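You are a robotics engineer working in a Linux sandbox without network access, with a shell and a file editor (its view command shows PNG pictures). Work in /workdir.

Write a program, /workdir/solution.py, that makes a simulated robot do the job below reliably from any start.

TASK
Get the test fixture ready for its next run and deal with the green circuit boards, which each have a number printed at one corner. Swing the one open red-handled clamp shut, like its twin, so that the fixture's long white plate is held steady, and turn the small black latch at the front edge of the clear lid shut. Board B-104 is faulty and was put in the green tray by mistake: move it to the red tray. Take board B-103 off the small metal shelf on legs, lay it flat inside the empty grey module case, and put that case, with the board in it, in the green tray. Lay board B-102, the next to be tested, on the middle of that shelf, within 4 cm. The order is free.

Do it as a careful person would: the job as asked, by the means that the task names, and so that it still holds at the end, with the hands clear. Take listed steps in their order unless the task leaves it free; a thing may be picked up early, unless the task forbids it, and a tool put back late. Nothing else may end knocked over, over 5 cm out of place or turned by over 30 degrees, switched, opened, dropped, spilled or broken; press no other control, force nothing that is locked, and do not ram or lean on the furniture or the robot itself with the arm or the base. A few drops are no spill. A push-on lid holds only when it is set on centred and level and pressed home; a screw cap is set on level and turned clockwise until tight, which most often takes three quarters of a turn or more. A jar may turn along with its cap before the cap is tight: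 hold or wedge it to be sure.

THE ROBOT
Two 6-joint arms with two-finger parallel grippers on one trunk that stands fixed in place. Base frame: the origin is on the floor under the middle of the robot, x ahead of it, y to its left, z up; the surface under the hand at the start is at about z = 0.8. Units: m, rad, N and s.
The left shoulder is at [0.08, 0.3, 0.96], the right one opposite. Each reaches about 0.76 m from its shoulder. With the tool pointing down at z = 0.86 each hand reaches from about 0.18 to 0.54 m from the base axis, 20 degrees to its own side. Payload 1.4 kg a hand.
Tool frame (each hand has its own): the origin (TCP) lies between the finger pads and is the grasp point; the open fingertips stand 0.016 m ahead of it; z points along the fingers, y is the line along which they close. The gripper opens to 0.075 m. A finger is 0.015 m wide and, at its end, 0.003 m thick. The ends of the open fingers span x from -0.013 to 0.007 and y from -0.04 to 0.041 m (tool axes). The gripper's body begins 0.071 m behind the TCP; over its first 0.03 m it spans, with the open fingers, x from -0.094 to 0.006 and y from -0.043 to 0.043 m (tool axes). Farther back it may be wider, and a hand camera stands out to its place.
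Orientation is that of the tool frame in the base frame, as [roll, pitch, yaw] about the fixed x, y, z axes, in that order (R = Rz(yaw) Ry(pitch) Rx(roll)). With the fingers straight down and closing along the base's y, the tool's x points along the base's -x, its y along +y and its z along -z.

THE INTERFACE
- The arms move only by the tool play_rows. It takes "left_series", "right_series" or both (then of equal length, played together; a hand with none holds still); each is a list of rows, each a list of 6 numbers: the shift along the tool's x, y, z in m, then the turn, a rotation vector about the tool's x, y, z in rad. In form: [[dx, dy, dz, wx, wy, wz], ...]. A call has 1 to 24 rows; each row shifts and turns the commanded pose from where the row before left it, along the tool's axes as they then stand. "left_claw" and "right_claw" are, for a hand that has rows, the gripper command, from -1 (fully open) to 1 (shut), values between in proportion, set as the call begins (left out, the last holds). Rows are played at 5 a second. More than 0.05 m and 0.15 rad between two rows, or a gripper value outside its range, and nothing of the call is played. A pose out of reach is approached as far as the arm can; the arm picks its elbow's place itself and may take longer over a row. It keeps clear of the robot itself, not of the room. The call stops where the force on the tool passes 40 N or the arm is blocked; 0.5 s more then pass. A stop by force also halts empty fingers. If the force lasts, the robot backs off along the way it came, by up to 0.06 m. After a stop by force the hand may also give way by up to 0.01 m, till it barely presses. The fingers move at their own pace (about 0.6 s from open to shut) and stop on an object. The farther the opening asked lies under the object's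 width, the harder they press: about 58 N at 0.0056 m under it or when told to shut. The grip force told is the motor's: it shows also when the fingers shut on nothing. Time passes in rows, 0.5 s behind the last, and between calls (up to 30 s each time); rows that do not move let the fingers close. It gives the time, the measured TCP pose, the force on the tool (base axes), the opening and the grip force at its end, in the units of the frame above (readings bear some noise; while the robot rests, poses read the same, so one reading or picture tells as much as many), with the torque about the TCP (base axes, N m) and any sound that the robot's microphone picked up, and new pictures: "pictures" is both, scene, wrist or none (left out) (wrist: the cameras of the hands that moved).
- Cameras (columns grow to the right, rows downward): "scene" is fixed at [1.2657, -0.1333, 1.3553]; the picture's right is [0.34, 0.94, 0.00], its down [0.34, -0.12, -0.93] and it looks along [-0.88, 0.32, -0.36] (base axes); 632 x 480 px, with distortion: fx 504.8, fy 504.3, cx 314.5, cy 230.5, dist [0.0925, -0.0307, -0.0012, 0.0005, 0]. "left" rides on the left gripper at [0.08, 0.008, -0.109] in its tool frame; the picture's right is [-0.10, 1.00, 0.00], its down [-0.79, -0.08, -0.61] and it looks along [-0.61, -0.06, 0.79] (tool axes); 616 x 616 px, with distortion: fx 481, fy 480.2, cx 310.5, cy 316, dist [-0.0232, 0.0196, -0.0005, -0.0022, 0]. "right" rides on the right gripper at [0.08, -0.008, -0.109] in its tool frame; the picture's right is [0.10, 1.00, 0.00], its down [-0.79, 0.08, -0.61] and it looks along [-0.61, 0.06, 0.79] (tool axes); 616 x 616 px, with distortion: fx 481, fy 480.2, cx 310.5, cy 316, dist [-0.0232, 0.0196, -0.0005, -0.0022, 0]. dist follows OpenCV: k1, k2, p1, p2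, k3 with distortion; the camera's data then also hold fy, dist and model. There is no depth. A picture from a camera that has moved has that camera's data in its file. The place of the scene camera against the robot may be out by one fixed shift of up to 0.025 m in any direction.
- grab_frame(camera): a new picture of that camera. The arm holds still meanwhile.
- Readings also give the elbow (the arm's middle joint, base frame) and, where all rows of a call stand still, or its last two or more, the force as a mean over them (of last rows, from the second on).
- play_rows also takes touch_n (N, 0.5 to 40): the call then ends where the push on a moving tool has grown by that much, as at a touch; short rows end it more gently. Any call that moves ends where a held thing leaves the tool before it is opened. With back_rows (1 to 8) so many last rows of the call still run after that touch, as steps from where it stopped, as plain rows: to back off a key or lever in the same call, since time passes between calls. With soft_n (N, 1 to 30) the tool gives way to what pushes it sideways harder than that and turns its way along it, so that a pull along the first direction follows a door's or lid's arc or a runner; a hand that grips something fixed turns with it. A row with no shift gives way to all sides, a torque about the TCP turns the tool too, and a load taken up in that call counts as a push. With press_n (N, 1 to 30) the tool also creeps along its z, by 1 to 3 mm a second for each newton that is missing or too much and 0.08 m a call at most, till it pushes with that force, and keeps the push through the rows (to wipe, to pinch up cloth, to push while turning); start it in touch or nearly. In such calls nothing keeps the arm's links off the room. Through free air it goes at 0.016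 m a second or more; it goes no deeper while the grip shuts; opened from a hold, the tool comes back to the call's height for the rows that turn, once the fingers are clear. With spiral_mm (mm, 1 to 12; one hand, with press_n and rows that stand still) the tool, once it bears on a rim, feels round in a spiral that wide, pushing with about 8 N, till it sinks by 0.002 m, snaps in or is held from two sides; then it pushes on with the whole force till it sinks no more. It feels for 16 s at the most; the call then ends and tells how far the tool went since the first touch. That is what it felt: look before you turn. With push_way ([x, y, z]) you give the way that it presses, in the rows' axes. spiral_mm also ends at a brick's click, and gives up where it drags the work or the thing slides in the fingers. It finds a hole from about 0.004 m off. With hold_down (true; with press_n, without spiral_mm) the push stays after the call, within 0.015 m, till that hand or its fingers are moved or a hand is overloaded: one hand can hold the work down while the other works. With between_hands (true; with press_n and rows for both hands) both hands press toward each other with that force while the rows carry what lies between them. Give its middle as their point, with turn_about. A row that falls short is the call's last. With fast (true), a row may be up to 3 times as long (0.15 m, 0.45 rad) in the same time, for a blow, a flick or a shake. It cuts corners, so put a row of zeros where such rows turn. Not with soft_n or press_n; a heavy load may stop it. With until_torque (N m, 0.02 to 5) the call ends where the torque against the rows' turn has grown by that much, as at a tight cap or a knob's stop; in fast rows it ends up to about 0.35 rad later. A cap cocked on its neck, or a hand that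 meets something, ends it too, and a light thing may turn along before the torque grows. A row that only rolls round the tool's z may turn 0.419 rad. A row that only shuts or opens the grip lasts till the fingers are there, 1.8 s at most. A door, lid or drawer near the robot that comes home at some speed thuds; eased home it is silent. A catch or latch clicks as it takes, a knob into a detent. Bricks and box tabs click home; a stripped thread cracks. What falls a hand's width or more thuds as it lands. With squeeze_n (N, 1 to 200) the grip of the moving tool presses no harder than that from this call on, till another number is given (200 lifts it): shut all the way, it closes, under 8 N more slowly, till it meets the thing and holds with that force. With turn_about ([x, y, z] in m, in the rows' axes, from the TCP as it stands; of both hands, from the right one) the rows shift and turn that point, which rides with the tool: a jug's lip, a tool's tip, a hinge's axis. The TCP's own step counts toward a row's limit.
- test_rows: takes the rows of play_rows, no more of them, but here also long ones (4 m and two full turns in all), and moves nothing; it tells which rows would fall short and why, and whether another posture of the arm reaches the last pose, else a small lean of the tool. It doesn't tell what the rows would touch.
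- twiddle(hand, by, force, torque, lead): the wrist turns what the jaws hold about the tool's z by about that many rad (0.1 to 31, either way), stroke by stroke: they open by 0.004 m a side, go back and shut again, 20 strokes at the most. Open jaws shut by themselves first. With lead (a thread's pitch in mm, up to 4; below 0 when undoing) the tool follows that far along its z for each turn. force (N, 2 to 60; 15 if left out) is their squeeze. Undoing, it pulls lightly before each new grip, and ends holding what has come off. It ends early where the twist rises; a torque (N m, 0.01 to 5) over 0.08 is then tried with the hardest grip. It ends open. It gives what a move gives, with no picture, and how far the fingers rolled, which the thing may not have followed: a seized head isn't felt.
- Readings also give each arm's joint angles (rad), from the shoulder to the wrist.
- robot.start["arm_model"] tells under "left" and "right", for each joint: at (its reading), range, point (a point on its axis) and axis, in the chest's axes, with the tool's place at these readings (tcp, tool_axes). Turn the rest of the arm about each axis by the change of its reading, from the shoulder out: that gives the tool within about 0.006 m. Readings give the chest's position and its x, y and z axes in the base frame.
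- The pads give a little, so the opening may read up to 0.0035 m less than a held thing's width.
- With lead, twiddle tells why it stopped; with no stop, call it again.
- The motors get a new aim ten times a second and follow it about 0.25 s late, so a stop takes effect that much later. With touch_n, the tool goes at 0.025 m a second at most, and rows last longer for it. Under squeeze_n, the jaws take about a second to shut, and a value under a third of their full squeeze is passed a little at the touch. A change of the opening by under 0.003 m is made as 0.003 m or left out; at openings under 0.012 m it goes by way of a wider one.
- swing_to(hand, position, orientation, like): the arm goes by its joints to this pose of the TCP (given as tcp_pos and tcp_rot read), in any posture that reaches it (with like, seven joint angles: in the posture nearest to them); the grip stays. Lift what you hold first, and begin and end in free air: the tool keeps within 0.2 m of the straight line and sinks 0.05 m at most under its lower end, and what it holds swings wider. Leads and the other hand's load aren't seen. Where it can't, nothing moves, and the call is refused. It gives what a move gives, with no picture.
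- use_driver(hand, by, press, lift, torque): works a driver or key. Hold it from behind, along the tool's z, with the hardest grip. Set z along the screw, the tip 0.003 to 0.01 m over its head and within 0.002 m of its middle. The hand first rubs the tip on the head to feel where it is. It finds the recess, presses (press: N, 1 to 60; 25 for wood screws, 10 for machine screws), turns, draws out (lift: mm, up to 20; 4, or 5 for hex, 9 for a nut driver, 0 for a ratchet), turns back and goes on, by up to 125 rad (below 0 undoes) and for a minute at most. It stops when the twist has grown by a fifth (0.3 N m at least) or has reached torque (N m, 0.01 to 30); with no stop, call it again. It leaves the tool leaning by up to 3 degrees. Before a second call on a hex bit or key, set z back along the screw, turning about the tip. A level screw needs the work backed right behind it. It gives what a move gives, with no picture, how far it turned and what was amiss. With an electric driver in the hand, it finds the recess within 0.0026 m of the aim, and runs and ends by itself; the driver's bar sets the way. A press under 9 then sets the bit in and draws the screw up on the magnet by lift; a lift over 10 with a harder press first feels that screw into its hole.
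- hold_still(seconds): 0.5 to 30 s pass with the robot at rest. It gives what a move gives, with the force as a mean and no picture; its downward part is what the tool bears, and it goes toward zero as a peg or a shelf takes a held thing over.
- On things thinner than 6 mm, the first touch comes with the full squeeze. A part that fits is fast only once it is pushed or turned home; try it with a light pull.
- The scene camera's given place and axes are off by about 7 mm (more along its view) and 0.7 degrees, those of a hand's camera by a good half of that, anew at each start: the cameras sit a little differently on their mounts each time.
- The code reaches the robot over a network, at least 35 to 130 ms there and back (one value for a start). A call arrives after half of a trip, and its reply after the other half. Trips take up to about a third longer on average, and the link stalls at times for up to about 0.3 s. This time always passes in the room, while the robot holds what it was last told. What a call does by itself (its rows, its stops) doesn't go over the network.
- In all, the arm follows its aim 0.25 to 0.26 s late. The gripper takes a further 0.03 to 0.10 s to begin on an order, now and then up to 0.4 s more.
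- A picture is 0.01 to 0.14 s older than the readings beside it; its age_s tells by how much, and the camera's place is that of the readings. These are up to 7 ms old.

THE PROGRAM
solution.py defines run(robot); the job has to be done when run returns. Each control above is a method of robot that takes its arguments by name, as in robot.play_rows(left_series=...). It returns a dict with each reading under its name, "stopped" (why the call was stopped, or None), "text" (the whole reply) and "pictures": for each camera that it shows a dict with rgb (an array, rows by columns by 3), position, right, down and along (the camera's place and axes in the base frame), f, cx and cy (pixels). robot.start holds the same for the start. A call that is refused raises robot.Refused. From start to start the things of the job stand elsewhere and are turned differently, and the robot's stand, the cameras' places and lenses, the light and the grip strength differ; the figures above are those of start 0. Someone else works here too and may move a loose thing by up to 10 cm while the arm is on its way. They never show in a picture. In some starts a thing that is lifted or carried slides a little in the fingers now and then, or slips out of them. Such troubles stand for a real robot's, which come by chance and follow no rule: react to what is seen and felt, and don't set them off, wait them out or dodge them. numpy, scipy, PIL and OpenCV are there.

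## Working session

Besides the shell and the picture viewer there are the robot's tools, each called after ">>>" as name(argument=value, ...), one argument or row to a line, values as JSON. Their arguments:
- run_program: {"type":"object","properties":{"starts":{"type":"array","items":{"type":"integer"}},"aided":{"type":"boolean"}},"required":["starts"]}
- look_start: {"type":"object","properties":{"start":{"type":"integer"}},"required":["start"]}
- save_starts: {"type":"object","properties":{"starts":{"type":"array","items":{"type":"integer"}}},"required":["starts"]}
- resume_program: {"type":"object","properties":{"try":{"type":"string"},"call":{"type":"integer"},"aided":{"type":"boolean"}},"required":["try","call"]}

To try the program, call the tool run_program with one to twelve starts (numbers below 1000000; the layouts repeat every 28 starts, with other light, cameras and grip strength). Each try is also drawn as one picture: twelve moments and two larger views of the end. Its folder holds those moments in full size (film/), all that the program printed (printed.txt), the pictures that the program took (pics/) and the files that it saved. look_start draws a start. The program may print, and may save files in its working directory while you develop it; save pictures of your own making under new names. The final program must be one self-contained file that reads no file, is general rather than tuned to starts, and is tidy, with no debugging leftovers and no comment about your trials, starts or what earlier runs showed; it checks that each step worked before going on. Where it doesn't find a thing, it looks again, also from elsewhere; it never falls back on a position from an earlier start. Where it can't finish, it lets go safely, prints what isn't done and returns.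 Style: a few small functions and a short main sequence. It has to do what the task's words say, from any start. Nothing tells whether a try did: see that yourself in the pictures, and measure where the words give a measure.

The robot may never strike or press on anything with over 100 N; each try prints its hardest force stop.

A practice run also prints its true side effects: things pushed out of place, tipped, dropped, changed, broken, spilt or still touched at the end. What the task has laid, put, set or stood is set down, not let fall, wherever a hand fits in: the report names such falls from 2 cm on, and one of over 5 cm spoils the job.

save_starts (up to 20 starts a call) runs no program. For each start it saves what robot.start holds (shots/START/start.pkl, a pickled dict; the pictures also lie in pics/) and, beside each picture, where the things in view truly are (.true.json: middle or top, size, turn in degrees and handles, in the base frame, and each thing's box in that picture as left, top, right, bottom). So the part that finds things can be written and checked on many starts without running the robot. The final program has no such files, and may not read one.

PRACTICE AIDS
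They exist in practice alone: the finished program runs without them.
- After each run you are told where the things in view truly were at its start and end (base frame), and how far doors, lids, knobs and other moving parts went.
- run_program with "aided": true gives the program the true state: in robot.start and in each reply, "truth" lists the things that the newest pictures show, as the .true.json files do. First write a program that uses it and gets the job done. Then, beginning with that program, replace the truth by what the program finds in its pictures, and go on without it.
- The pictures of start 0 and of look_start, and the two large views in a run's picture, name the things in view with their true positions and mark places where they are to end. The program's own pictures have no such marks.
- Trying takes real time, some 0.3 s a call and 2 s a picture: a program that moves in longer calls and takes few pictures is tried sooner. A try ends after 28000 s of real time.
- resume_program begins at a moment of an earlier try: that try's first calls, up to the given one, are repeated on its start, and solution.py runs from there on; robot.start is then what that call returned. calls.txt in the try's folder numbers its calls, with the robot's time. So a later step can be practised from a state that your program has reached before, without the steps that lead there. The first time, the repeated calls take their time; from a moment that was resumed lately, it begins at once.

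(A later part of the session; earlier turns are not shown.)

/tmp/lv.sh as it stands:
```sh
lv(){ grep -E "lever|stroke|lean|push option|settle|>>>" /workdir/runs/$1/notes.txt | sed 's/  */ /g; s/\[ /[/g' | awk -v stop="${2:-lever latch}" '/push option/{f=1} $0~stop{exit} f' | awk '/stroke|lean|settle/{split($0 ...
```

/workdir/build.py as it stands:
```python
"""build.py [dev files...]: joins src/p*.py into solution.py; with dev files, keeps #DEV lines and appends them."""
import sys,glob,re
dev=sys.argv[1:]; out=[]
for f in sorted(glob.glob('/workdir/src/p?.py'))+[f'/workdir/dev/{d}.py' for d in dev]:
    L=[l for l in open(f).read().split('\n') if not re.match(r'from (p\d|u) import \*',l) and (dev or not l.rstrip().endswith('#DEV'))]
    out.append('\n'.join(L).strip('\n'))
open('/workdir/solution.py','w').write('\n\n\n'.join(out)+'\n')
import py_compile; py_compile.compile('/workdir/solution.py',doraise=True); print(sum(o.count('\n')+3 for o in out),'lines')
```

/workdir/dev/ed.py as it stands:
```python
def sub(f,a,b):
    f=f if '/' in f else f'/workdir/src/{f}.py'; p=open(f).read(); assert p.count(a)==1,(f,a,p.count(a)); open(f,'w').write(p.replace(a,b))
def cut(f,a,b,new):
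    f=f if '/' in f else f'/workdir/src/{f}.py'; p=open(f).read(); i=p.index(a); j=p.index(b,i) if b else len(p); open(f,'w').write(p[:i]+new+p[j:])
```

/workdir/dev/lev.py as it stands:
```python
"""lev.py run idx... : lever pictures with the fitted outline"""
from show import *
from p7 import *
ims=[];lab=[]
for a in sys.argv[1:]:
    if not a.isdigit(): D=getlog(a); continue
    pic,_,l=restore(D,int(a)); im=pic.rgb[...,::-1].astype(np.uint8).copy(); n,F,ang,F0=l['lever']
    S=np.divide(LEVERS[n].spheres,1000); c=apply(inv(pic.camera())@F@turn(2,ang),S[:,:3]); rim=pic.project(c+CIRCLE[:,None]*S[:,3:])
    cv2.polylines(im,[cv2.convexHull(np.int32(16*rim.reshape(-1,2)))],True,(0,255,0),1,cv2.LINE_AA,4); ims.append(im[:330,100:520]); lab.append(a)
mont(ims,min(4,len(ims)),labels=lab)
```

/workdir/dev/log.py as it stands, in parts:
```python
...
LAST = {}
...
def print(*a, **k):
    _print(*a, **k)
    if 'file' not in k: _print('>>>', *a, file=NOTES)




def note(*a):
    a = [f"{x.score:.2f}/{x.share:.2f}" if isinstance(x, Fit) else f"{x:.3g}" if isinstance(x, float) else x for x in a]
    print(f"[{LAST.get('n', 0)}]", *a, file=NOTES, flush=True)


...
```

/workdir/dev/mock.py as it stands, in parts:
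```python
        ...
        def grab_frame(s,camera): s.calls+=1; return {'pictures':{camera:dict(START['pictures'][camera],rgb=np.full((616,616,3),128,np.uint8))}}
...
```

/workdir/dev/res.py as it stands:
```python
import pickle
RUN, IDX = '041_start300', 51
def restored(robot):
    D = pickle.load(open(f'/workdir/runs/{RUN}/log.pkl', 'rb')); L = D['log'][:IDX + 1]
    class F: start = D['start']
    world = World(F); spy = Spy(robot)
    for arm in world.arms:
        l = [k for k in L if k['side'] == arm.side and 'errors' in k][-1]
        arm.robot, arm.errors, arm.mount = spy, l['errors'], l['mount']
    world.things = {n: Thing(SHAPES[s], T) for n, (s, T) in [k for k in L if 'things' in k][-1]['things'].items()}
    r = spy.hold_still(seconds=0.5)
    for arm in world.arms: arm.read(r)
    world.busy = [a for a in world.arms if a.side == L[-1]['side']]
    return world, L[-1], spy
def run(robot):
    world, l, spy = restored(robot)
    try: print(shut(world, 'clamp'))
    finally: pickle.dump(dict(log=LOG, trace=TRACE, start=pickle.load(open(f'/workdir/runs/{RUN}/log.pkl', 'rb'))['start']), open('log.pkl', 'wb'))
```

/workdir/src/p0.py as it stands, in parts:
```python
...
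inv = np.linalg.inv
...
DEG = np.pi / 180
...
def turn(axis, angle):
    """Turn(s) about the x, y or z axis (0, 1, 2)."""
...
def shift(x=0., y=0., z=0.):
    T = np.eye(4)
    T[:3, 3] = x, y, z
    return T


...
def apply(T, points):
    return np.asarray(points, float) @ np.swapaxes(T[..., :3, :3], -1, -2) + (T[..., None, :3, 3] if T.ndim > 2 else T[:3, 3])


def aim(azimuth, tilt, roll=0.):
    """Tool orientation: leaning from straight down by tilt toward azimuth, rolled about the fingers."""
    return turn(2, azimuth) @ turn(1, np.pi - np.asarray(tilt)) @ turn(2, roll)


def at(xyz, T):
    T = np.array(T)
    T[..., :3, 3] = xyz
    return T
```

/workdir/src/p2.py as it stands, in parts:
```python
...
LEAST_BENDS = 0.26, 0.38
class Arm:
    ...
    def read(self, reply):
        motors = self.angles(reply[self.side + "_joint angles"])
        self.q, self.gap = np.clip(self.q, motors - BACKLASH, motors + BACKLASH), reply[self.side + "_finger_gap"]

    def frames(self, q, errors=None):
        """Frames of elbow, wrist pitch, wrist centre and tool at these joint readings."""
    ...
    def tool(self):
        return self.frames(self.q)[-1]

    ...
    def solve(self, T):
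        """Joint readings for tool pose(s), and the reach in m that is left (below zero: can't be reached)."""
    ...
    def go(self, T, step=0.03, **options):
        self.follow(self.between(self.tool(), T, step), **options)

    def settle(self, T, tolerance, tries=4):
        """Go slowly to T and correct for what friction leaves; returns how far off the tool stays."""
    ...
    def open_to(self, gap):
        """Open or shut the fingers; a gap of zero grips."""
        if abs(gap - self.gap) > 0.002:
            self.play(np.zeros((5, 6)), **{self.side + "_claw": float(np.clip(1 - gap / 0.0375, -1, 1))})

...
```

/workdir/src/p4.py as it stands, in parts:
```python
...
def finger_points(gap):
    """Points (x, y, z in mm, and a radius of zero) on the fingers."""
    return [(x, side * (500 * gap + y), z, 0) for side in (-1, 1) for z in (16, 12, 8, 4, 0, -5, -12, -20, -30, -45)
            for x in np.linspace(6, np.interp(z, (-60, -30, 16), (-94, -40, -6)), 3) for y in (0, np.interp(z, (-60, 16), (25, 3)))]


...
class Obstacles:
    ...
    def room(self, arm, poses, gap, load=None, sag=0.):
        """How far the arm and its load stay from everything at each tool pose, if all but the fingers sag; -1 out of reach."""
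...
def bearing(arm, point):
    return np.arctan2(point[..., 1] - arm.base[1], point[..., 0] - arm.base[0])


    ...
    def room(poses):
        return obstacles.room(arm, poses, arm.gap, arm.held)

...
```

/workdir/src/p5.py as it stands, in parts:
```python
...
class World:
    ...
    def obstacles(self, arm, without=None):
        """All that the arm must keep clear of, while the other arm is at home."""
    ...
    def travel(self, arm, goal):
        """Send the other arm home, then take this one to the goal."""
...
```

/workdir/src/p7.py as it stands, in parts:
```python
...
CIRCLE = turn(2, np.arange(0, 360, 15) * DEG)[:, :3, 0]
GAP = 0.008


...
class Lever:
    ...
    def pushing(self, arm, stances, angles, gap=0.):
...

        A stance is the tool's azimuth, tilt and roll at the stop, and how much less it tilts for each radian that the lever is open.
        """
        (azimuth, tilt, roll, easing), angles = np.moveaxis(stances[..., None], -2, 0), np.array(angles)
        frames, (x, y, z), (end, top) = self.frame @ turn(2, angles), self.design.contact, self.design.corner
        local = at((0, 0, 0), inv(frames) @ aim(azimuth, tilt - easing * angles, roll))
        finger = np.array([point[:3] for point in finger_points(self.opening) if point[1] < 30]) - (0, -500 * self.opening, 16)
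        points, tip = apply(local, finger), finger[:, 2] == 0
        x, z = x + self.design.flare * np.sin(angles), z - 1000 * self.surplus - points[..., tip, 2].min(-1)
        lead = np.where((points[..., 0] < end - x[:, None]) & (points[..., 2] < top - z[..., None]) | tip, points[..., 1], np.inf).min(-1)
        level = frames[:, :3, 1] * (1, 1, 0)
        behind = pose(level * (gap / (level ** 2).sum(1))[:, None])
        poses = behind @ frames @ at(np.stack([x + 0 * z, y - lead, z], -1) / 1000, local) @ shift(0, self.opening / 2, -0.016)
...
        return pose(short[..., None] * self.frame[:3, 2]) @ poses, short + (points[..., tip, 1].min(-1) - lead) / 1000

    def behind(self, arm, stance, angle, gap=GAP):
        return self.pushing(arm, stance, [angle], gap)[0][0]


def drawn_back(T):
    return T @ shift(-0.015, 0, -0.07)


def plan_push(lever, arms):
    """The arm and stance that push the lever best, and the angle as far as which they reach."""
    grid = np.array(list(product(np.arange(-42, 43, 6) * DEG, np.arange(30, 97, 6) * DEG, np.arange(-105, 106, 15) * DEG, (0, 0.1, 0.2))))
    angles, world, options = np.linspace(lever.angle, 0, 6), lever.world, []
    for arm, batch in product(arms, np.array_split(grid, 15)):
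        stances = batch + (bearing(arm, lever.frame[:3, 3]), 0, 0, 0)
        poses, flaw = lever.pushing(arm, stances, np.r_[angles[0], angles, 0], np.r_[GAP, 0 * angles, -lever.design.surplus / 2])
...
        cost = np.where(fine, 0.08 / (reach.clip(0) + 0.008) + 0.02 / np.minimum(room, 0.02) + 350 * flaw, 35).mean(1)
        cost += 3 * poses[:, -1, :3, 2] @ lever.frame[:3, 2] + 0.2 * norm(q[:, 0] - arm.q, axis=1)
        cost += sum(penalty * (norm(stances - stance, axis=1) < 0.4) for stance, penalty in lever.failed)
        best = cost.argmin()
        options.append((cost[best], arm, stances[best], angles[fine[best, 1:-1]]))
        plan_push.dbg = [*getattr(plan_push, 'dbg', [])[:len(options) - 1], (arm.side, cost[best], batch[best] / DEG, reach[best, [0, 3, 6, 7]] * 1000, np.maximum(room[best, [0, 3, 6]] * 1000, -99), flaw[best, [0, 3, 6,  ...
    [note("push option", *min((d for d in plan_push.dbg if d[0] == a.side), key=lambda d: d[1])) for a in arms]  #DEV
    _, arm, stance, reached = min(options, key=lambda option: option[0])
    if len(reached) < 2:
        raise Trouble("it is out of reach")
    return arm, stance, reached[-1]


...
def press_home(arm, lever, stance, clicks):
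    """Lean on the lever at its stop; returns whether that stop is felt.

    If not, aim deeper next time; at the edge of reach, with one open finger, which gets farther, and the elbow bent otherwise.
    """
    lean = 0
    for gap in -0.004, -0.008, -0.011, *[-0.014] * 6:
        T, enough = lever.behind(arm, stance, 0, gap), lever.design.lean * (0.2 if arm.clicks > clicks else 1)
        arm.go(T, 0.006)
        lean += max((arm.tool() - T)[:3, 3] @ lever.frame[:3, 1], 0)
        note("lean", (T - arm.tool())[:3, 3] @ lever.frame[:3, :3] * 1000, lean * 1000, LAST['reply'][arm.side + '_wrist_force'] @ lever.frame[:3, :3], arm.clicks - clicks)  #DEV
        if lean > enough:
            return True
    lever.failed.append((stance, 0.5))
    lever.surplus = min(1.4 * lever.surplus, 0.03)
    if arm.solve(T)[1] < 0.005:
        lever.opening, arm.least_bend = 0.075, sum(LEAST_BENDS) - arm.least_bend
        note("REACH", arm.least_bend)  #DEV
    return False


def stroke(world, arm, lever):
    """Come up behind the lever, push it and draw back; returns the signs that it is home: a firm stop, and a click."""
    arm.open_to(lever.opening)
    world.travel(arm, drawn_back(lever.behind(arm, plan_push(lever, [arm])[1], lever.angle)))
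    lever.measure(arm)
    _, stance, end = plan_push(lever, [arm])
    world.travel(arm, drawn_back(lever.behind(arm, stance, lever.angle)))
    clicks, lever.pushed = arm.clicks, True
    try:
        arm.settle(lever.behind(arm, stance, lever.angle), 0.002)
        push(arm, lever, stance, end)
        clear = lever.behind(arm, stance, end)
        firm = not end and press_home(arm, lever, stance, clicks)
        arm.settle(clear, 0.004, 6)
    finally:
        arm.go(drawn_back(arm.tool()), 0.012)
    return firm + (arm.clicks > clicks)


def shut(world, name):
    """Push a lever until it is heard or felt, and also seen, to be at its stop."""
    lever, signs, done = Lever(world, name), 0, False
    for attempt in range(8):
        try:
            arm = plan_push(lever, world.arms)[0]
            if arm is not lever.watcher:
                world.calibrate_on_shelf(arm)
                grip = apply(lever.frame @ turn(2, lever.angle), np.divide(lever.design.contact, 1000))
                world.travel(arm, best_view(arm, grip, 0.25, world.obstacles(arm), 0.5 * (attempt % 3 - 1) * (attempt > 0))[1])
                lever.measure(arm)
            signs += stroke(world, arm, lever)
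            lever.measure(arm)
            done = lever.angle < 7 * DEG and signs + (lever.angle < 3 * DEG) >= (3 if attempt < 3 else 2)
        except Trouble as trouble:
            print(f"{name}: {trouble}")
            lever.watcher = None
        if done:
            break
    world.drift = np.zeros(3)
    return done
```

```bash
cd /workdir; cp dev/res.py dev/res_shut.py; python3 - <<'EOF'
s=open('/workdir/dev/res.py').read()
s=s[:s.index('def run(robot)')].replace("'041_start300', 51","'041_start300', 57")+'''def run(robot):
    world, l, spy = restored(robot); arm = world.busy[0]; F = l['lever'][1]; out = []
    arm.go(drawn_back(arm.tool()), 0.012); arm.open_to(0.075); arm.least_bend = 0.37
    tip = shift(-0.006, 0.0405, -0.016)
    grid = np.array(list(product(np.arange(-30, 10, 1) * DEG, np.arange(80, 110, 1) * DEG, [ROLL * DEG])))
    centre = apply(F @ turn(2, 1.8 * DEG), np.array([0.081, -0.005, 0]))
    R = aim(grid[:, 0] + bearing(arm, centre), grid[:, 1], grid[:, 2]); reach = arm.solve(at(centre, R) @ tip)[1]; i = reach.argmax()
    print('stance', grid[i] / DEG, reach[i] * 1000, world.obstacles(arm, 'clamp').room(arm, (at(centre, R[i]) @ tip)[None], 0.075))
    def place(y):
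        T = at(centre + (0.012, y, 0), R[i]) @ tip
        return arm.frames(arm.solve(T)[0])[-1]
    world.travel(arm, drawn_back(place(0.03))); arm.settle(place(0.03), 0.002)
    for y in (0.022, 0.016, 0.012, 0.009, 0.006, 0.003, 0, -0.003, -0.006, -0.006, -0.009, -0.009, -0.012):
        T = place(y); arm.go(T, 0.006)
        r = LAST['reply']; t = robot.grab_frame(camera='left'); out.append(t['pictures']['left']['rgb'])
        print(y, 'tip', ((arm.tool() @ inv(tip))[:3, 3] - centre) * 1000, 'err', (arm.tool() - T)[:3, 3] * 1000, 'bend %.2f' % (arm.q[2] - arm.bend), r['left_wrist_force'], arm.clicks, [x['now'] for x in t['truth'] if 'clamp lever' in x['name']])
        if arm.clicks: break
    pickle.dump(out, open('steps.pkl', 'wb'))
ROLL = 90
np.set_printoptions(precision=1, suppress=True)
'''
open('/workdir/dev/res.py','w').write(s)
EOF
python3 build.py log res
```

```text
1490 lines
```

>>> resume_program(
  try="runs/041_start300",
  call=184,
  aided=true,
)

```text
start 300: the program ran to its end; ended at 357 s after 27 calls; force stops 0; side effects: clamp b is still touched; picture: runs/046_start300/film.png
truly, at the start (base frame, m): console-side clamp lever middle [0.78, 0.091, 0.932], turned to 58.0 degrees (shut 0.0, open 58.0); lid latch middle [0.677, -0.366, 0.936], turned to 90.0 degrees (shut 0.0, open 90.0); circuit board middle [0.4, -0.33, 0.813], turned 90.0 degrees; red tray top [0.34, 0.106, 0.803], turned -112.0 degrees; circuit board middle [0.566, -0.064, 0.97], turned 128.0 degrees; grey module case middle [0.425, -0.153, 0.807], turned -62.0 degrees; green tray top [0.4, -0.33, 0.803], turned 90.0 degrees; circuit board middle [0.277, -0.139, 0.809], turned -101.0 degrees; pick-off shelf top [0.59, -0.074, 0.961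], turned 90.0 degrees; pass tray middle [0.4, -0.33, 0.811], turned 90.0 degrees; emergency stop button middle [0.51, 0.335, 0.886], slid to 0.0 (shut 0.0, open 0.008); flash button middle [0.502, 0.248, 0.835], slid to -0.0 (shut 0.0, open 0.004); programming plug middle [0.5, 0.195, 0.847], turned 90.0 degrees; reset button middle [0.505, 0.425, 0.867], slid to -0.0 (shut 0.0, open 0.004); start button middle [0.505, 0.465, 0.867], slid to -0.0 (shut 0.0, open 0.004); reject tray middle [0.34, 0.106, 0.811], turned -112.0 degrees
truly, at the end (base frame, m): console-side clamp lever middle [0.78, 0.043, 0.955], turned to -0.0 degrees (shut 0.0, open 58.0); lid latch middle [0.677, -0.366, 0.936], turned to 90.0 degrees (shut 0.0, open 90.0); circuit board middle [0.338, 0.11, 0.813], turned 157.0 degrees; red tray top [0.34, 0.106, 0.803], turned -112.0 degrees; circuit board middle [0.399, -0.331, 0.815], turned 0.0 degrees; grey module case middle [0.407, -0.33, 0.811], turned -90.0 degrees; green tray top [0.4, -0.33, 0.803], turned 90.0 degrees; circuit board middle [0.277, -0.139, 0.809], turned -101.0 degrees; pick-off shelf top [0.59, -0.074, 0.961], turned 90.0 degrees; console-side clamp arm middle [0.78, 0.023, 0.915], turned to 0.0 degrees (shut 0.0, open 90.0); programming lead middle [0.622, 0.123, 0.813]; module cover middle [0.57, 0.085, 0.818], turned 93.0 degrees; electronics module middle [0.562, 0.085, 0.81], turned 93.0 degrees; pass tray middle [0.4, -0.33, 0.811], turned 90.0 degrees; circuit board middle [0.792, -0.223, 0.909], turned 90.0 degrees; acrylic fixture lid middle [0.801, -0.231, 0.931], turned to -0.0 degrees (shut 0.0, open 72.0)
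truly, parts that move: console-side clamp lever turns from 0 (shut) to 58 (open) degrees: 58 at the start, -0 to 58 on the way, -0 at the end; lid latch turns from 0 (shut) to 90 (open) degrees: 90 at the start, 90 to 90 on the way, 90 at the end; emergency stop button slides from 0 (shut) to 8 (open) mm: 0 at the start, 0 to 0 on the way, 0 at the end; flash button slides from 0 (shut) to 4 (open) mm: -0 at the start, -0 to -0 on the way, -0 at the end; reset button slides from 0 (shut) to 4 (open) mm: -0 at the start, -0 to -0 on the way, -0 at the end; start button slides from 0 (shut) to 4 (open) mm: -0 at the start, -0 to -0 on the way, -0 at the end; console-side clamp arm turns from 0 (shut) to 90 (open) degrees: 0.2 at the start, 0 to 0.2 on the way, 0 at the end; acrylic fixture lid turns from 0 (shut) to 72 (open) degrees: -0 at the start, -0 to -0 on the way, -0 at the end
stance [-15. 100.  90.] 6.740974204506034 [0.]
0.022 tip [ 9.9 21.4  4.5] err [-0.7 -1.1  4.4] bend 0.39 [2.1, -0.6, -1.9] 0 [1.8]
0.016 tip [ 7.8 15.4  1.2] err [-1.  -1.7  1.1] bend 0.39 [-5.2, 2.4, 1.7] 0 [1.8]
0.012 tip [ 7.4 12.7 -4.3] err [ 0.1 -0.8 -4.1] bend 0.39 [-5.0, 2.1, 1.1] 0 [1.8]
0.009 tip [ 6.5 11.5 -3.2] err [-0.1  0.6 -3.1] bend 0.40 [0.4, -0.4, -1.3] 0 [1.8]
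0.006 tip [ 6.9 10.6 -3.8] err [ 1.3  2.3 -3.6] bend 0.38 [1.0, 0.8, -1.6] 0 [1.7]
0.003 tip [ 5.8 10.3 -4.3] err [ 1.2  4.6 -4. ] bend 0.40 [1.3, 1.9, -2.4] 0 [1.7]
0 tip [ 5.8  9.6 -4.3] err [ 2.1  6.5 -4. ] bend 0.40 [-6.5, 5.0, -1.3] 0 [1.6]
-0.003 tip [ 5.9  7.6 -2.4] err [ 3.   7.  -2.1] bend 0.38 [0.7, 2.4, -2.0] 0 [1.2]
-0.006 tip [ 3.9  4.1 -3.8] err [ 2.   5.9 -3.4] bend 0.40 [-1.7, 4.7, -1.9] 1 [-0.0]
```

```bash
cd /workdir; cp dev/res_shut.py dev/res.py; cat > /tmp/e1.py <<'EOF'
from ed import *
sub('p7','''        finger = np.array([point[:3] for point in finger_points(self.opening) if point[1] < 30]) - (0, -500 * self.opening, 16)
        points, tip = apply(local, finger), finger[:, 2] == 0
        x, z = x + self.design.flare * np.sin(angles), z - 1000 * self.surplus - points[..., tip, 2].min(-1)
        lead = np.where((points[..., 0] < end - x[:, None]) &''','''        finger = np.array([OPEN_FINGERTIP] if self.opening else finger_points(0))[:, :3]
        points, tip = apply(local, finger), finger[:, 2] == 16
        x = x + self.design.flare * np.sin(angles) - points[..., tip, 0].mean(-1)
        z = z - 1000 * self.surplus - points[..., tip, 2].min(-1)
        lead = np.where((points[..., 0] < end - x[..., None]) &''')
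sub('p7','np.stack([x + 0 * z, y - lead, z], -1) / 1000, local) @ shift(0, self.opening / 2, -0.016)','np.stack([x, y - lead, z], -1) / 1000, local)')
sub('p7','GAP = 0.008\n','GAP, OPEN_FINGERTIP = 0.008, (6, -40.5, 16)\n')
sub('p7','np.arange(30, 97, 6)','np.arange(30, 103, 6)')
sub('p7','''returns whether that stop is felt.

    If not, aim deeper next time; at the edge of reach, with one open finger, which gets farther, and the elbow bent otherwise.
    """''','''returns whether that stop is felt."""''')
sub('p7','''    lever.failed.append((stance, 0.5))
    lever.surplus = min(1.4 * lever.surplus, 0.03)
    if arm.solve(T)[1] < 0.005:
        lever.opening, arm.least_bend = 0.075, sum(LEAST_BENDS) - arm.least_bend
        note("REACH", arm.least_bend)  #DEV
    return False
''','''    return False


def aim_deeper(arm, lever, stance):
    """For the next stroke; at the edge of reach, open the fingers, whose tips then get farther, and try the other least bend."""
    if arm.solve(lever.behind(arm, stance, 0, 0))[1] < 0.005:
        lever.opening, arm.least_bend = 0.075, sum(LEAST_BENDS) - arm.least_bend
        note("REACH", arm.least_bend)  #DEV
    lever.failed.append((stance, 0.5))
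    lever.surplus = min(1.4 * lever.surplus, 0.03)
''')
sub('p7','''    return firm + (arm.clicks > clicks)''','''    if not firm:
        aim_deeper(arm, lever, stance)
    return firm + (arm.clicks > clicks)''')
sub('p7','''    world.drift = np.zeros(3)
    return done''','''    for arm in world.arms:
        arm.least_bend, world.drift = LEAST_BENDS[0], np.zeros(3)
    return done''')
EOF
PYTHONPATH=dev python3 /tmp/e1.py; python3 build.py log res
```

```text
1479 lines
```

>>> resume_program(
  try="runs/041_start300",
  call=137,
  aided=true,
)

```text
start 300: the program ran to its end; ended at 341 s after 60 calls; force stops 0; side effects: none; picture: runs/047_start300/film.png
truly, at the start (base frame, m): console-side clamp lever middle [0.78, 0.091, 0.932], turned to 58.0 degrees (shut 0.0, open 58.0); lid latch middle [0.677, -0.366, 0.936], turned to 90.0 degrees (shut 0.0, open 90.0); circuit board middle [0.4, -0.33, 0.813], turned 90.0 degrees; red tray top [0.34, 0.106, 0.803], turned -112.0 degrees; circuit board middle [0.566, -0.064, 0.97], turned 128.0 degrees; grey module case middle [0.425, -0.153, 0.807], turned -62.0 degrees; green tray top [0.4, -0.33, 0.803], turned 90.0 degrees; circuit board middle [0.277, -0.139, 0.809], turned -101.0 degrees; pick-off shelf top [0.59, -0.074, 0.961], turned 90.0 degrees; pass tray middle [0.4, -0.33, 0.811], turned 90.0 degrees; emergency stop button middle [0.51, 0.335, 0.886], slid to 0.0 (shut 0.0, open 0.008); flash button middle [0.502, 0.248, 0.835], slid to -0.0 (shut 0.0, open 0.004); programming plug middle [0.5, 0.195, 0.847], turned 90.0 degrees; reset button middle [0.505, 0.425, 0.867], slid to -0.0 (shut 0.0, open 0.004); start button middle [0.505, 0.465, 0.867], slid to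 -0.0 (shut 0.0, open 0.004); reject tray middle [0.34, 0.106, 0.811], turned -112.0 degrees
truly, at the end (base frame, m): console-side clamp lever middle [0.78, 0.043, 0.955], turned to -0.0 degrees (shut 0.0, open 58.0); lid latch middle [0.677, -0.366, 0.936], turned to 90.0 degrees (shut 0.0, open 90.0); circuit board middle [0.338, 0.11, 0.813], turned 157.0 degrees; red tray top [0.34, 0.106, 0.803], turned -112.0 degrees; circuit board middle [0.399, -0.331, 0.815], turned 0.0 degrees; grey module case middle [0.407, -0.33, 0.811], turned -90.0 degrees; green tray top [0.4, -0.33, 0.803], turned 90.0 degrees; circuit board middle [0.277, -0.139, 0.809], turned -101.0 degrees; pick-off shelf top [0.59, -0.074, 0.961], turned 90.0 degrees; console-side clamp arm middle [0.78, 0.023, 0.915], turned to 0.0 degrees (shut 0.0, open 90.0); programming lead middle [0.622, 0.123, 0.813]; module cover middle [0.57, 0.085, 0.818], turned 93.0 degrees; electronics module middle [0.562, 0.085, 0.81], turned 93.0 degrees; programming plug middle [0.5, 0.195, 0.847], turned 90.0 degrees; flash button middle [0.502, 0.248, 0.835], slid to -0.0 (shut 0.0, open 0.004); pass tray middle [0.4, -0.33, 0.811], turned 90.0 degrees
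truly, parts that move: console-side clamp lever turns from 0 (shut) to 58 (open) degrees: 58 at the start, -0 to 58 on the way, -0 at the end; lid latch turns from 0 (shut) to 90 (open) degrees: 90 at the start, 90 to 90 on the way, 90 at the end; emergency stop button slides from 0 (shut) to 8 (open) mm: 0 at the start, 0 to 0 on the way, 0 at the end; flash button slides from 0 (shut) to 4 (open) mm: -0 at the start, -0 to -0 on the way, -0 at the end; reset button slides from 0 (shut) to 4 (open) mm: -0 at the start, -0 to -0 on the way, -0 at the end; start button slides from 0 (shut) to 4 (open) mm: -0 at the start, -0 to -0 on the way, -0 at the end; console-side clamp arm turns from 0 (shut) to 90 (open) degrees: 88 at the start, 0 to 88 on the way, 0 at the end; air regulator knob turns from 0 (shut) to 270 (open) degrees: 225 at the start, 225 to 225 on the way, 225 at the end
True
```

```bash
cd /workdir; . /tmp/lv.sh; lv 047_start300 | awk '!s[$0]++' | cut -c1-330 | head -42; ./py dev/lev.py 047_start300 3 4 5 6
```

```text
[1] push option left 2.93 [-18 84 90 11] [27 26 21 19] [18 23 9] [4 2 0 0]
[9] lever clamp 0.674 58 [1 -4 -2] #2 TRUE 58 err [20 -4 -2]
[10] push option left 5.91 [-18 84 90 11] [10 7 3 3] [16 21 11] [4 2 1 4 ]
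[13] lever clamp 0.583 58 [2 1 -1] #3 TRUE 58 err [22 -3 -3]
[13] push option left 6 [-12 84 90 11] [11 8 3 3] [22 34 4] [4 3 3 5]
[15]se[0 -2 -2] se[-0 -0 -4] se[-0 0 -4] se[0 -0 -0] st[6 1 -0] st[10 0 -0] st[9 -3 -0] st[-5 2 -0] st[-7 1 0] st[-7 -1 2] st[-2 1 0] st[3 4 -1] le[5 -0 0 ] le[3 1 -1] le[8 1 0 ] le[6 1 -2 ] le[16 1 -0] le[-2 1 -0] le[-1 0 -0] le[-0 -0 -0] le[-1 -1 0] se[-1 -1 -4] se[1 0 -5] se[0 1 -2] 
[40] lever clamp 0.633 12 [0 0 1] #4 TRUE 9 err [23 -2 -2]
[40] push option left 9.56 [-6 102 60 0] [3 3 3 3] [28 20 15] [6 10 13 15]
[41] push option left 9.56 [-6 102 60 0] [3 3 3 3] [28 20 15] [6 10 13 15]
[43] lever clamp 0.566 8 [3 2 -1] #5 TRUE 9 err [26 -0 -3]
[43] push option left 10 [-6 102 60 0] [3 3 3 3 ] [25 19 15] [10 13 15 18]
[45]se[-0 -2 1] se[-0 0 -0] st[0 1 -1] st[3 2 -1] le[0 -2 -0] le[1 -4 1] le[1 -2 -1] le[2 -5 -0] le[1 -5 0] le[1 -2 -0]CLICK le[0 -2 -0]CLICK se[-4 -16 -1] se[-1 -1 2] se[-0 0 1] 
[60] lever clamp 0.555 -2 [-0 -2 1] #6 TRUE -0 err [26 -2 -2 ]
>>> True
```

View /workdir/v/a.png

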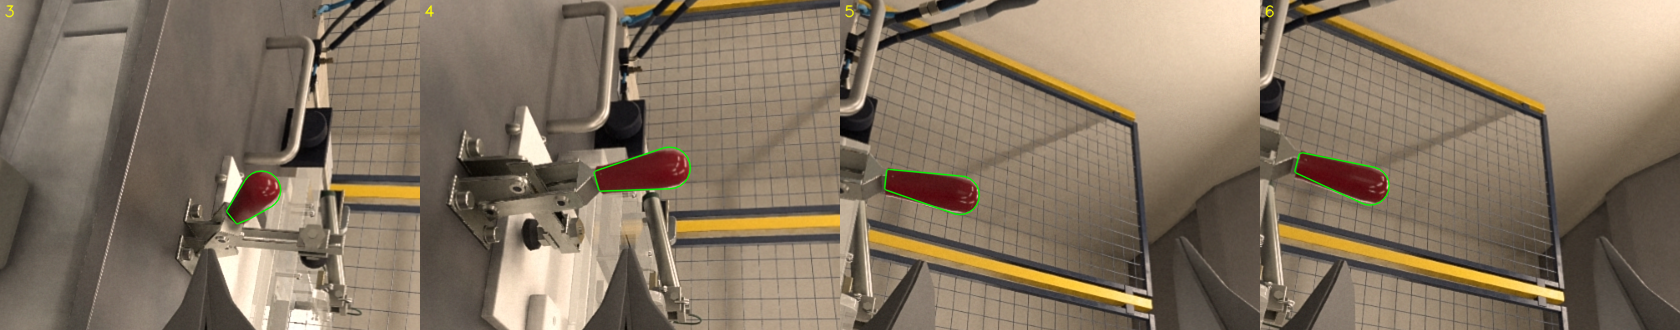

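```bash
cd /workdir && ls && cp -r src src_v9 && wc -l src/*.py && cat src/p7.py
```

```text
__pycache__
build.py
dev
pics
py
runs
shots
solution.py
solution_ok036.py.bak
solution_ok040.py.bak
src
src_v1
src_v2
src_v3
src_v4
src_v5
src_v6
src_v7
src_v8
start0
tbl.py
v
   68 src/p0.py
  230 src/p1.py
  160 src/p2.py
  136 src/p3.py
  105 src/p4.py
  156 src/p5.py
  271 src/p6.py
  184 src/p7.py
   33 src/p8.py
 1343 total
from p6 import *

Design = namedtuple("Design", "frame open key spheres contact flare corner surplus lean")
LEVERS = {"clamp": Design(shift(.19, .131, -.061) @ turn(1, -90 * DEG), 58 * DEG, (4, -4, 0, 0),
                          [(55, -10.2, 0, 1), (55, 0.2, 0, 1), (55, -5, -4, 1), (55, -5, 4, 1), (84.3, -5, 0, 8.3)],
                          (73, 3.3, 0), 13, (93, 4), 0.015, 0.055),
          "latch": Design(shift(.0875, -.28, -.021) @ turn(2, np.pi), 90 * DEG, (-0.6, -0.6, -0.6, 1.2),
                          [(x, y, z, 2.2) for x in (-3.6, 20.3) for y in (-.5, .5) for z in (-3.3, 3.3)],
                          (18, 2.7, -5), 0, (23, 5.5), 0, 0.02)}
CIRCLE = turn(2, np.arange(0, 360, 15) * DEG)[:, :3, 0]
GAP, OPEN_FINGERTIP = 0.008, (6, -40.5, 16)


def outline_kernel(points):
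    """A filter for the contrast across the hull of points (px from its middle)."""
    mask = cv2.fillConvexPoly(np.zeros((483, 483), np.float32), cv2.convexHull(np.int32(48 * points + 16 * 241)), 1, shift=4)
    mask = cv2.resize(mask, (161, 161), interpolation=cv2.INTER_AREA)
    kernel = mask - cv2.GaussianBlur(mask, (0, 0), 3)
    return 2 * kernel / abs(kernel).sum()


class Lever:
    """A handle that turns about its frame's z axis and is shut at the angle zero."""

    def __init__(self, world, name):
        self.world, self.name, self.design = world, name, LEVERS[name]
        self.angle, self.surplus, self.opening = self.design.open, self.design.surplus, 0
        self.pushed, self.watcher, self.failed = False, None, []

    @property
    def frame(self):
        return self.world.station() @ self.design.frame

    def match(self, pic, slack):
        """Score, angle and shift (camera frame) that lay the grip's outline best on the picture."""
        key = np.clip(pic.rgb / pic.white @ self.design.key[:3] + self.design.key[3], 0, 1).astype(np.float32)
        spheres, found = np.divide(self.design.spheres, 1000), []
        angles, twists = (np.arange(-4 * DEG, self.design.open + 0.1, 2 * DEG), [0]) if self.pushed else ([self.angle], (-0.06, 0, 0.06))
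        for angle, twist in product(angles, twists):
            centres = apply(inv(pic.camera()) @ self.frame @ turn(2, angle), spheres[:, :3])
            middle = centres.mean(0)
            window = cv2.getRectSubPix(key, (301, 301), tuple(pic.project(middle)))
            aside = np.moveaxis(np.mgrid[-70:71, -70:71][::-1], 0, -1) / np.diag(pic.K)[:2] * middle[2]
            for depth in np.linspace(-1.5, 1.5, 13) * slack:
                away = middle / norm(middle) * depth
                rim = pic.project(centres + away + CIRCLE[:, None] * spheres[:, 3:]).reshape(-1, 2) - pic.project(middle)
                score = cv2.matchTemplate(window, outline_kernel(rim @ turn(2, twist)[:2, :2]), cv2.TM_CCORR) - 0.015 * ((aside ** 2).sum(2) + depth ** 2) / slack ** 2
                found.append((score.max(), angle, away + (*aside.reshape(-1, 2)[score.argmax()], 0)))
        return max(found, key=lambda f: f[0])

    def measure(self, arm):
        """Take a picture, and correct the lever's angle and the station's place, as this arm finds it."""
        pic = arm.picture()
        score, angle, offset = self.match(pic, 0.005 if arm is self.watcher else 0.01)
        note("lever", self.name, score, angle / DEG, pic.camera()[:3, :3] @ offset * 1000, lever_truth(self, pic, angle, offset))  #DEV
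        if score < 0.25:
            raise Trouble("it is not to be seen")
        self.world.drift = self.world.drift + pic.camera()[:3, :3] @ offset
        self.angle, self.watcher = max(angle, 0), arm

    def pushing(self, arm, stances, angles, gap=0.):
        """For each stance and angle: the tool pose with a fingertip a gap behind the grip, and how flawed (m) the touch is.

        A stance is the tool's azimuth, tilt and roll at the stop, and how much less it tilts for each radian that the lever is open.
        """
        (azimuth, tilt, roll, easing), angles = np.moveaxis(stances[..., None], -2, 0), np.array(angles)
        frames, (x, y, z), (end, top) = self.frame @ turn(2, angles), self.design.contact, self.design.corner
        local = at((0, 0, 0), inv(frames) @ aim(azimuth, tilt - easing * angles, roll))
        finger = np.array([OPEN_FINGERTIP] if self.opening else finger_points(0))[:, :3]
        points, tip = apply(local, finger), finger[:, 2] == 16
        x = x + self.design.flare * np.sin(angles) - points[..., tip, 0].mean(-1)
        z = z - 1000 * self.surplus - points[..., tip, 2].min(-1)
        lead = np.where((points[..., 0] < end - x[..., None]) & (points[..., 2] < top - z[..., None]) | tip, points[..., 1], np.inf).min(-1)
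        level = frames[:, :3, 1] * (1, 1, 0)
        behind = pose(level * (gap / (level ** 2).sum(1))[:, None])
        poses = behind @ frames @ at(np.stack([x, y - lead, z], -1) / 1000, local)
        short = np.clip(0.004 - arm.solve(poses)[1], 0, self.surplus + 0.005)
        return pose(short[..., None] * self.frame[:3, 2]) @ poses, short + (points[..., tip, 1].min(-1) - lead) / 1000

    def behind(self, arm, stance, angle, gap=GAP):
        return self.pushing(arm, stance, [angle], gap)[0][0]


def drawn_back(T):
    return T @ shift(-0.015, 0, -0.07)


def plan_push(lever, arms):
    """The arm and stance that push the lever best, and the angle as far as which they reach."""
    grid = np.array(list(product(np.arange(-42, 43, 6) * DEG, np.arange(30, 103, 6) * DEG, np.arange(-105, 106, 15) * DEG, (0, 0.1, 0.2))))
    angles, world, options = np.linspace(lever.angle, 0, 6), lever.world, []
    for arm, batch in product(arms, np.array_split(grid, 15)):
        stances = batch + (bearing(arm, lever.frame[:3, 3]), 0, 0, 0)
        poses, flaw = lever.pushing(arm, stances, np.r_[angles[0], angles, 0], np.r_[GAP, 0 * angles, -lever.design.surplus / 2])
        (q, reach), room = arm.solve(poses), world.obstacles(arm, lever.name).room(arm, poses, lever.opening, sag=0.008)
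        fine = np.logical_and.accumulate((room > 0.001) & (world.obstacles(arm).room(arm, drawn_back(poses[:, :1]), lever.opening) > MARGIN), 1)
        cost = np.where(fine, 0.08 / (reach.clip(0) + 0.008) + 0.02 / np.minimum(room, 0.02) + 350 * flaw, 35).mean(1)
        cost += 3 * poses[:, -1, :3, 2] @ lever.frame[:3, 2] + 0.2 * norm(q[:, 0] - arm.q, axis=1)
        cost += sum(penalty * (norm(stances - stance, axis=1) < 0.4) for stance, penalty in lever.failed)
        best = cost.argmin()
        options.append((cost[best], arm, stances[best], angles[fine[best, 1:-1]]))
        plan_push.dbg = [*getattr(plan_push, 'dbg', [])[:len(options) - 1], (arm.side, cost[best], batch[best] / DEG, reach[best, [0, 3, 6, 7]] * 1000, np.maximum(room[best, [0, 3, 6]] * 1000, -99), flaw[best, [0, 3, 6, 7]] * 1000)]  #DEV
    [note("push option", *min((d for d in plan_push.dbg if d[0] == a.side), key=lambda d: d[1])) for a in arms]  #DEV
    _, arm, stance, reached = min(options, key=lambda option: option[0])
    if len(reached) < 2:
        raise Trouble("it is out of reach")
    return arm, stance, reached[-1]


def push(arm, lever, stance, end):
    """Lead the fingertip along the lever's arc, as far as the angle end."""
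    for T in lever.pushing(arm, stance, np.linspace(lever.angle, end, 2 + int((lever.angle - end) / 0.15)))[0]:
        arm.go(T, 0.006)
        note("stroke", (T - arm.tool())[:3, 3] @ lever.frame[:3, :3] * 1000, arm.clicks)  #DEV
        if (arm.tool() - T)[:3, 3] @ lever.frame[:3, 1] > 0.016:
            lever.failed.append((stance, 2))
            raise Trouble("something holds the hand back")


def press_home(arm, lever, stance, clicks):
    """Lean on the lever at its stop; returns whether that stop is felt."""
    lean = 0
    for gap in -0.004, -0.008, -0.011, *[-0.014] * 6:
        T, enough = lever.behind(arm, stance, 0, gap), lever.design.lean * (0.2 if arm.clicks > clicks else 1)
        arm.go(T, 0.006)
        lean += max((arm.tool() - T)[:3, 3] @ lever.frame[:3, 1], 0)
        note("lean", (T - arm.tool())[:3, 3] @ lever.frame[:3, :3] * 1000, lean * 1000, LAST['reply'][arm.side + '_wrist_force'] @ lever.frame[:3, :3], arm.clicks - clicks)  #DEV
        if lean > enough:
            return True
    return False


def aim_deeper(arm, lever, stance):
    """For the next stroke; at the edge of reach, open the fingers, whose tips then get farther, and try the other least bend."""
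    if arm.solve(lever.behind(arm, stance, 0, 0))[1] < 0.005:
        lever.opening, arm.least_bend = 0.075, sum(LEAST_BENDS) - arm.least_bend
        note("REACH", arm.least_bend)  #DEV
    lever.failed.append((stance, 0.5))
    lever.surplus = min(1.4 * lever.surplus, 0.03)


def stroke(world, arm, lever):
    """Come up behind the lever, push it and draw back; returns the signs that it is home: a firm stop, and a click."""
    arm.open_to(lever.opening)
    world.travel(arm, drawn_back(lever.behind(arm, plan_push(lever, [arm])[1], lever.angle)))
    lever.measure(arm)
    _, stance, end = plan_push(lever, [arm])
    world.travel(arm, drawn_back(lever.behind(arm, stance, lever.angle)))
    clicks, lever.pushed = arm.clicks, True
    try:
        arm.settle(lever.behind(arm, stance, lever.angle), 0.002)
        push(arm, lever, stance, end)
        clear = lever.behind(arm, stance, end)
        firm = not end and press_home(arm, lever, stance, clicks)
        arm.settle(clear, 0.004, 6)
    finally:
        arm.go(drawn_back(arm.tool()), 0.012)
    if not firm:
        aim_deeper(arm, lever, stance)
    return firm + (arm.clicks > clicks)


def shut(world, name):
    """Push a lever until it is heard or felt, and also seen, to be at its stop."""
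    lever, signs, done = Lever(world, name), 0, False
    for attempt in range(8):
        try:
            arm = plan_push(lever, world.arms)[0]
            if arm is not lever.watcher:
                world.calibrate_on_shelf(arm)
                grip = apply(lever.frame @ turn(2, lever.angle), np.divide(lever.design.contact, 1000))
                world.travel(arm, best_view(arm, grip, 0.25, world.obstacles(arm), 0.5 * (attempt % 3 - 1) * (attempt > 0))[1])
                lever.measure(arm)
            signs += stroke(world, arm, lever)
            lever.measure(arm)
            done = lever.angle < 7 * DEG and signs + (lever.angle < 3 * DEG) >= (3 if attempt < 3 else 2)
        except Trouble as trouble:
            print(f"{name}: {trouble}")
            lever.watcher = None
        if done:
            break
    for arm in world.arms:
        arm.least_bend, world.drift = LEAST_BENDS[0], np.zeros(3)
    return done
```

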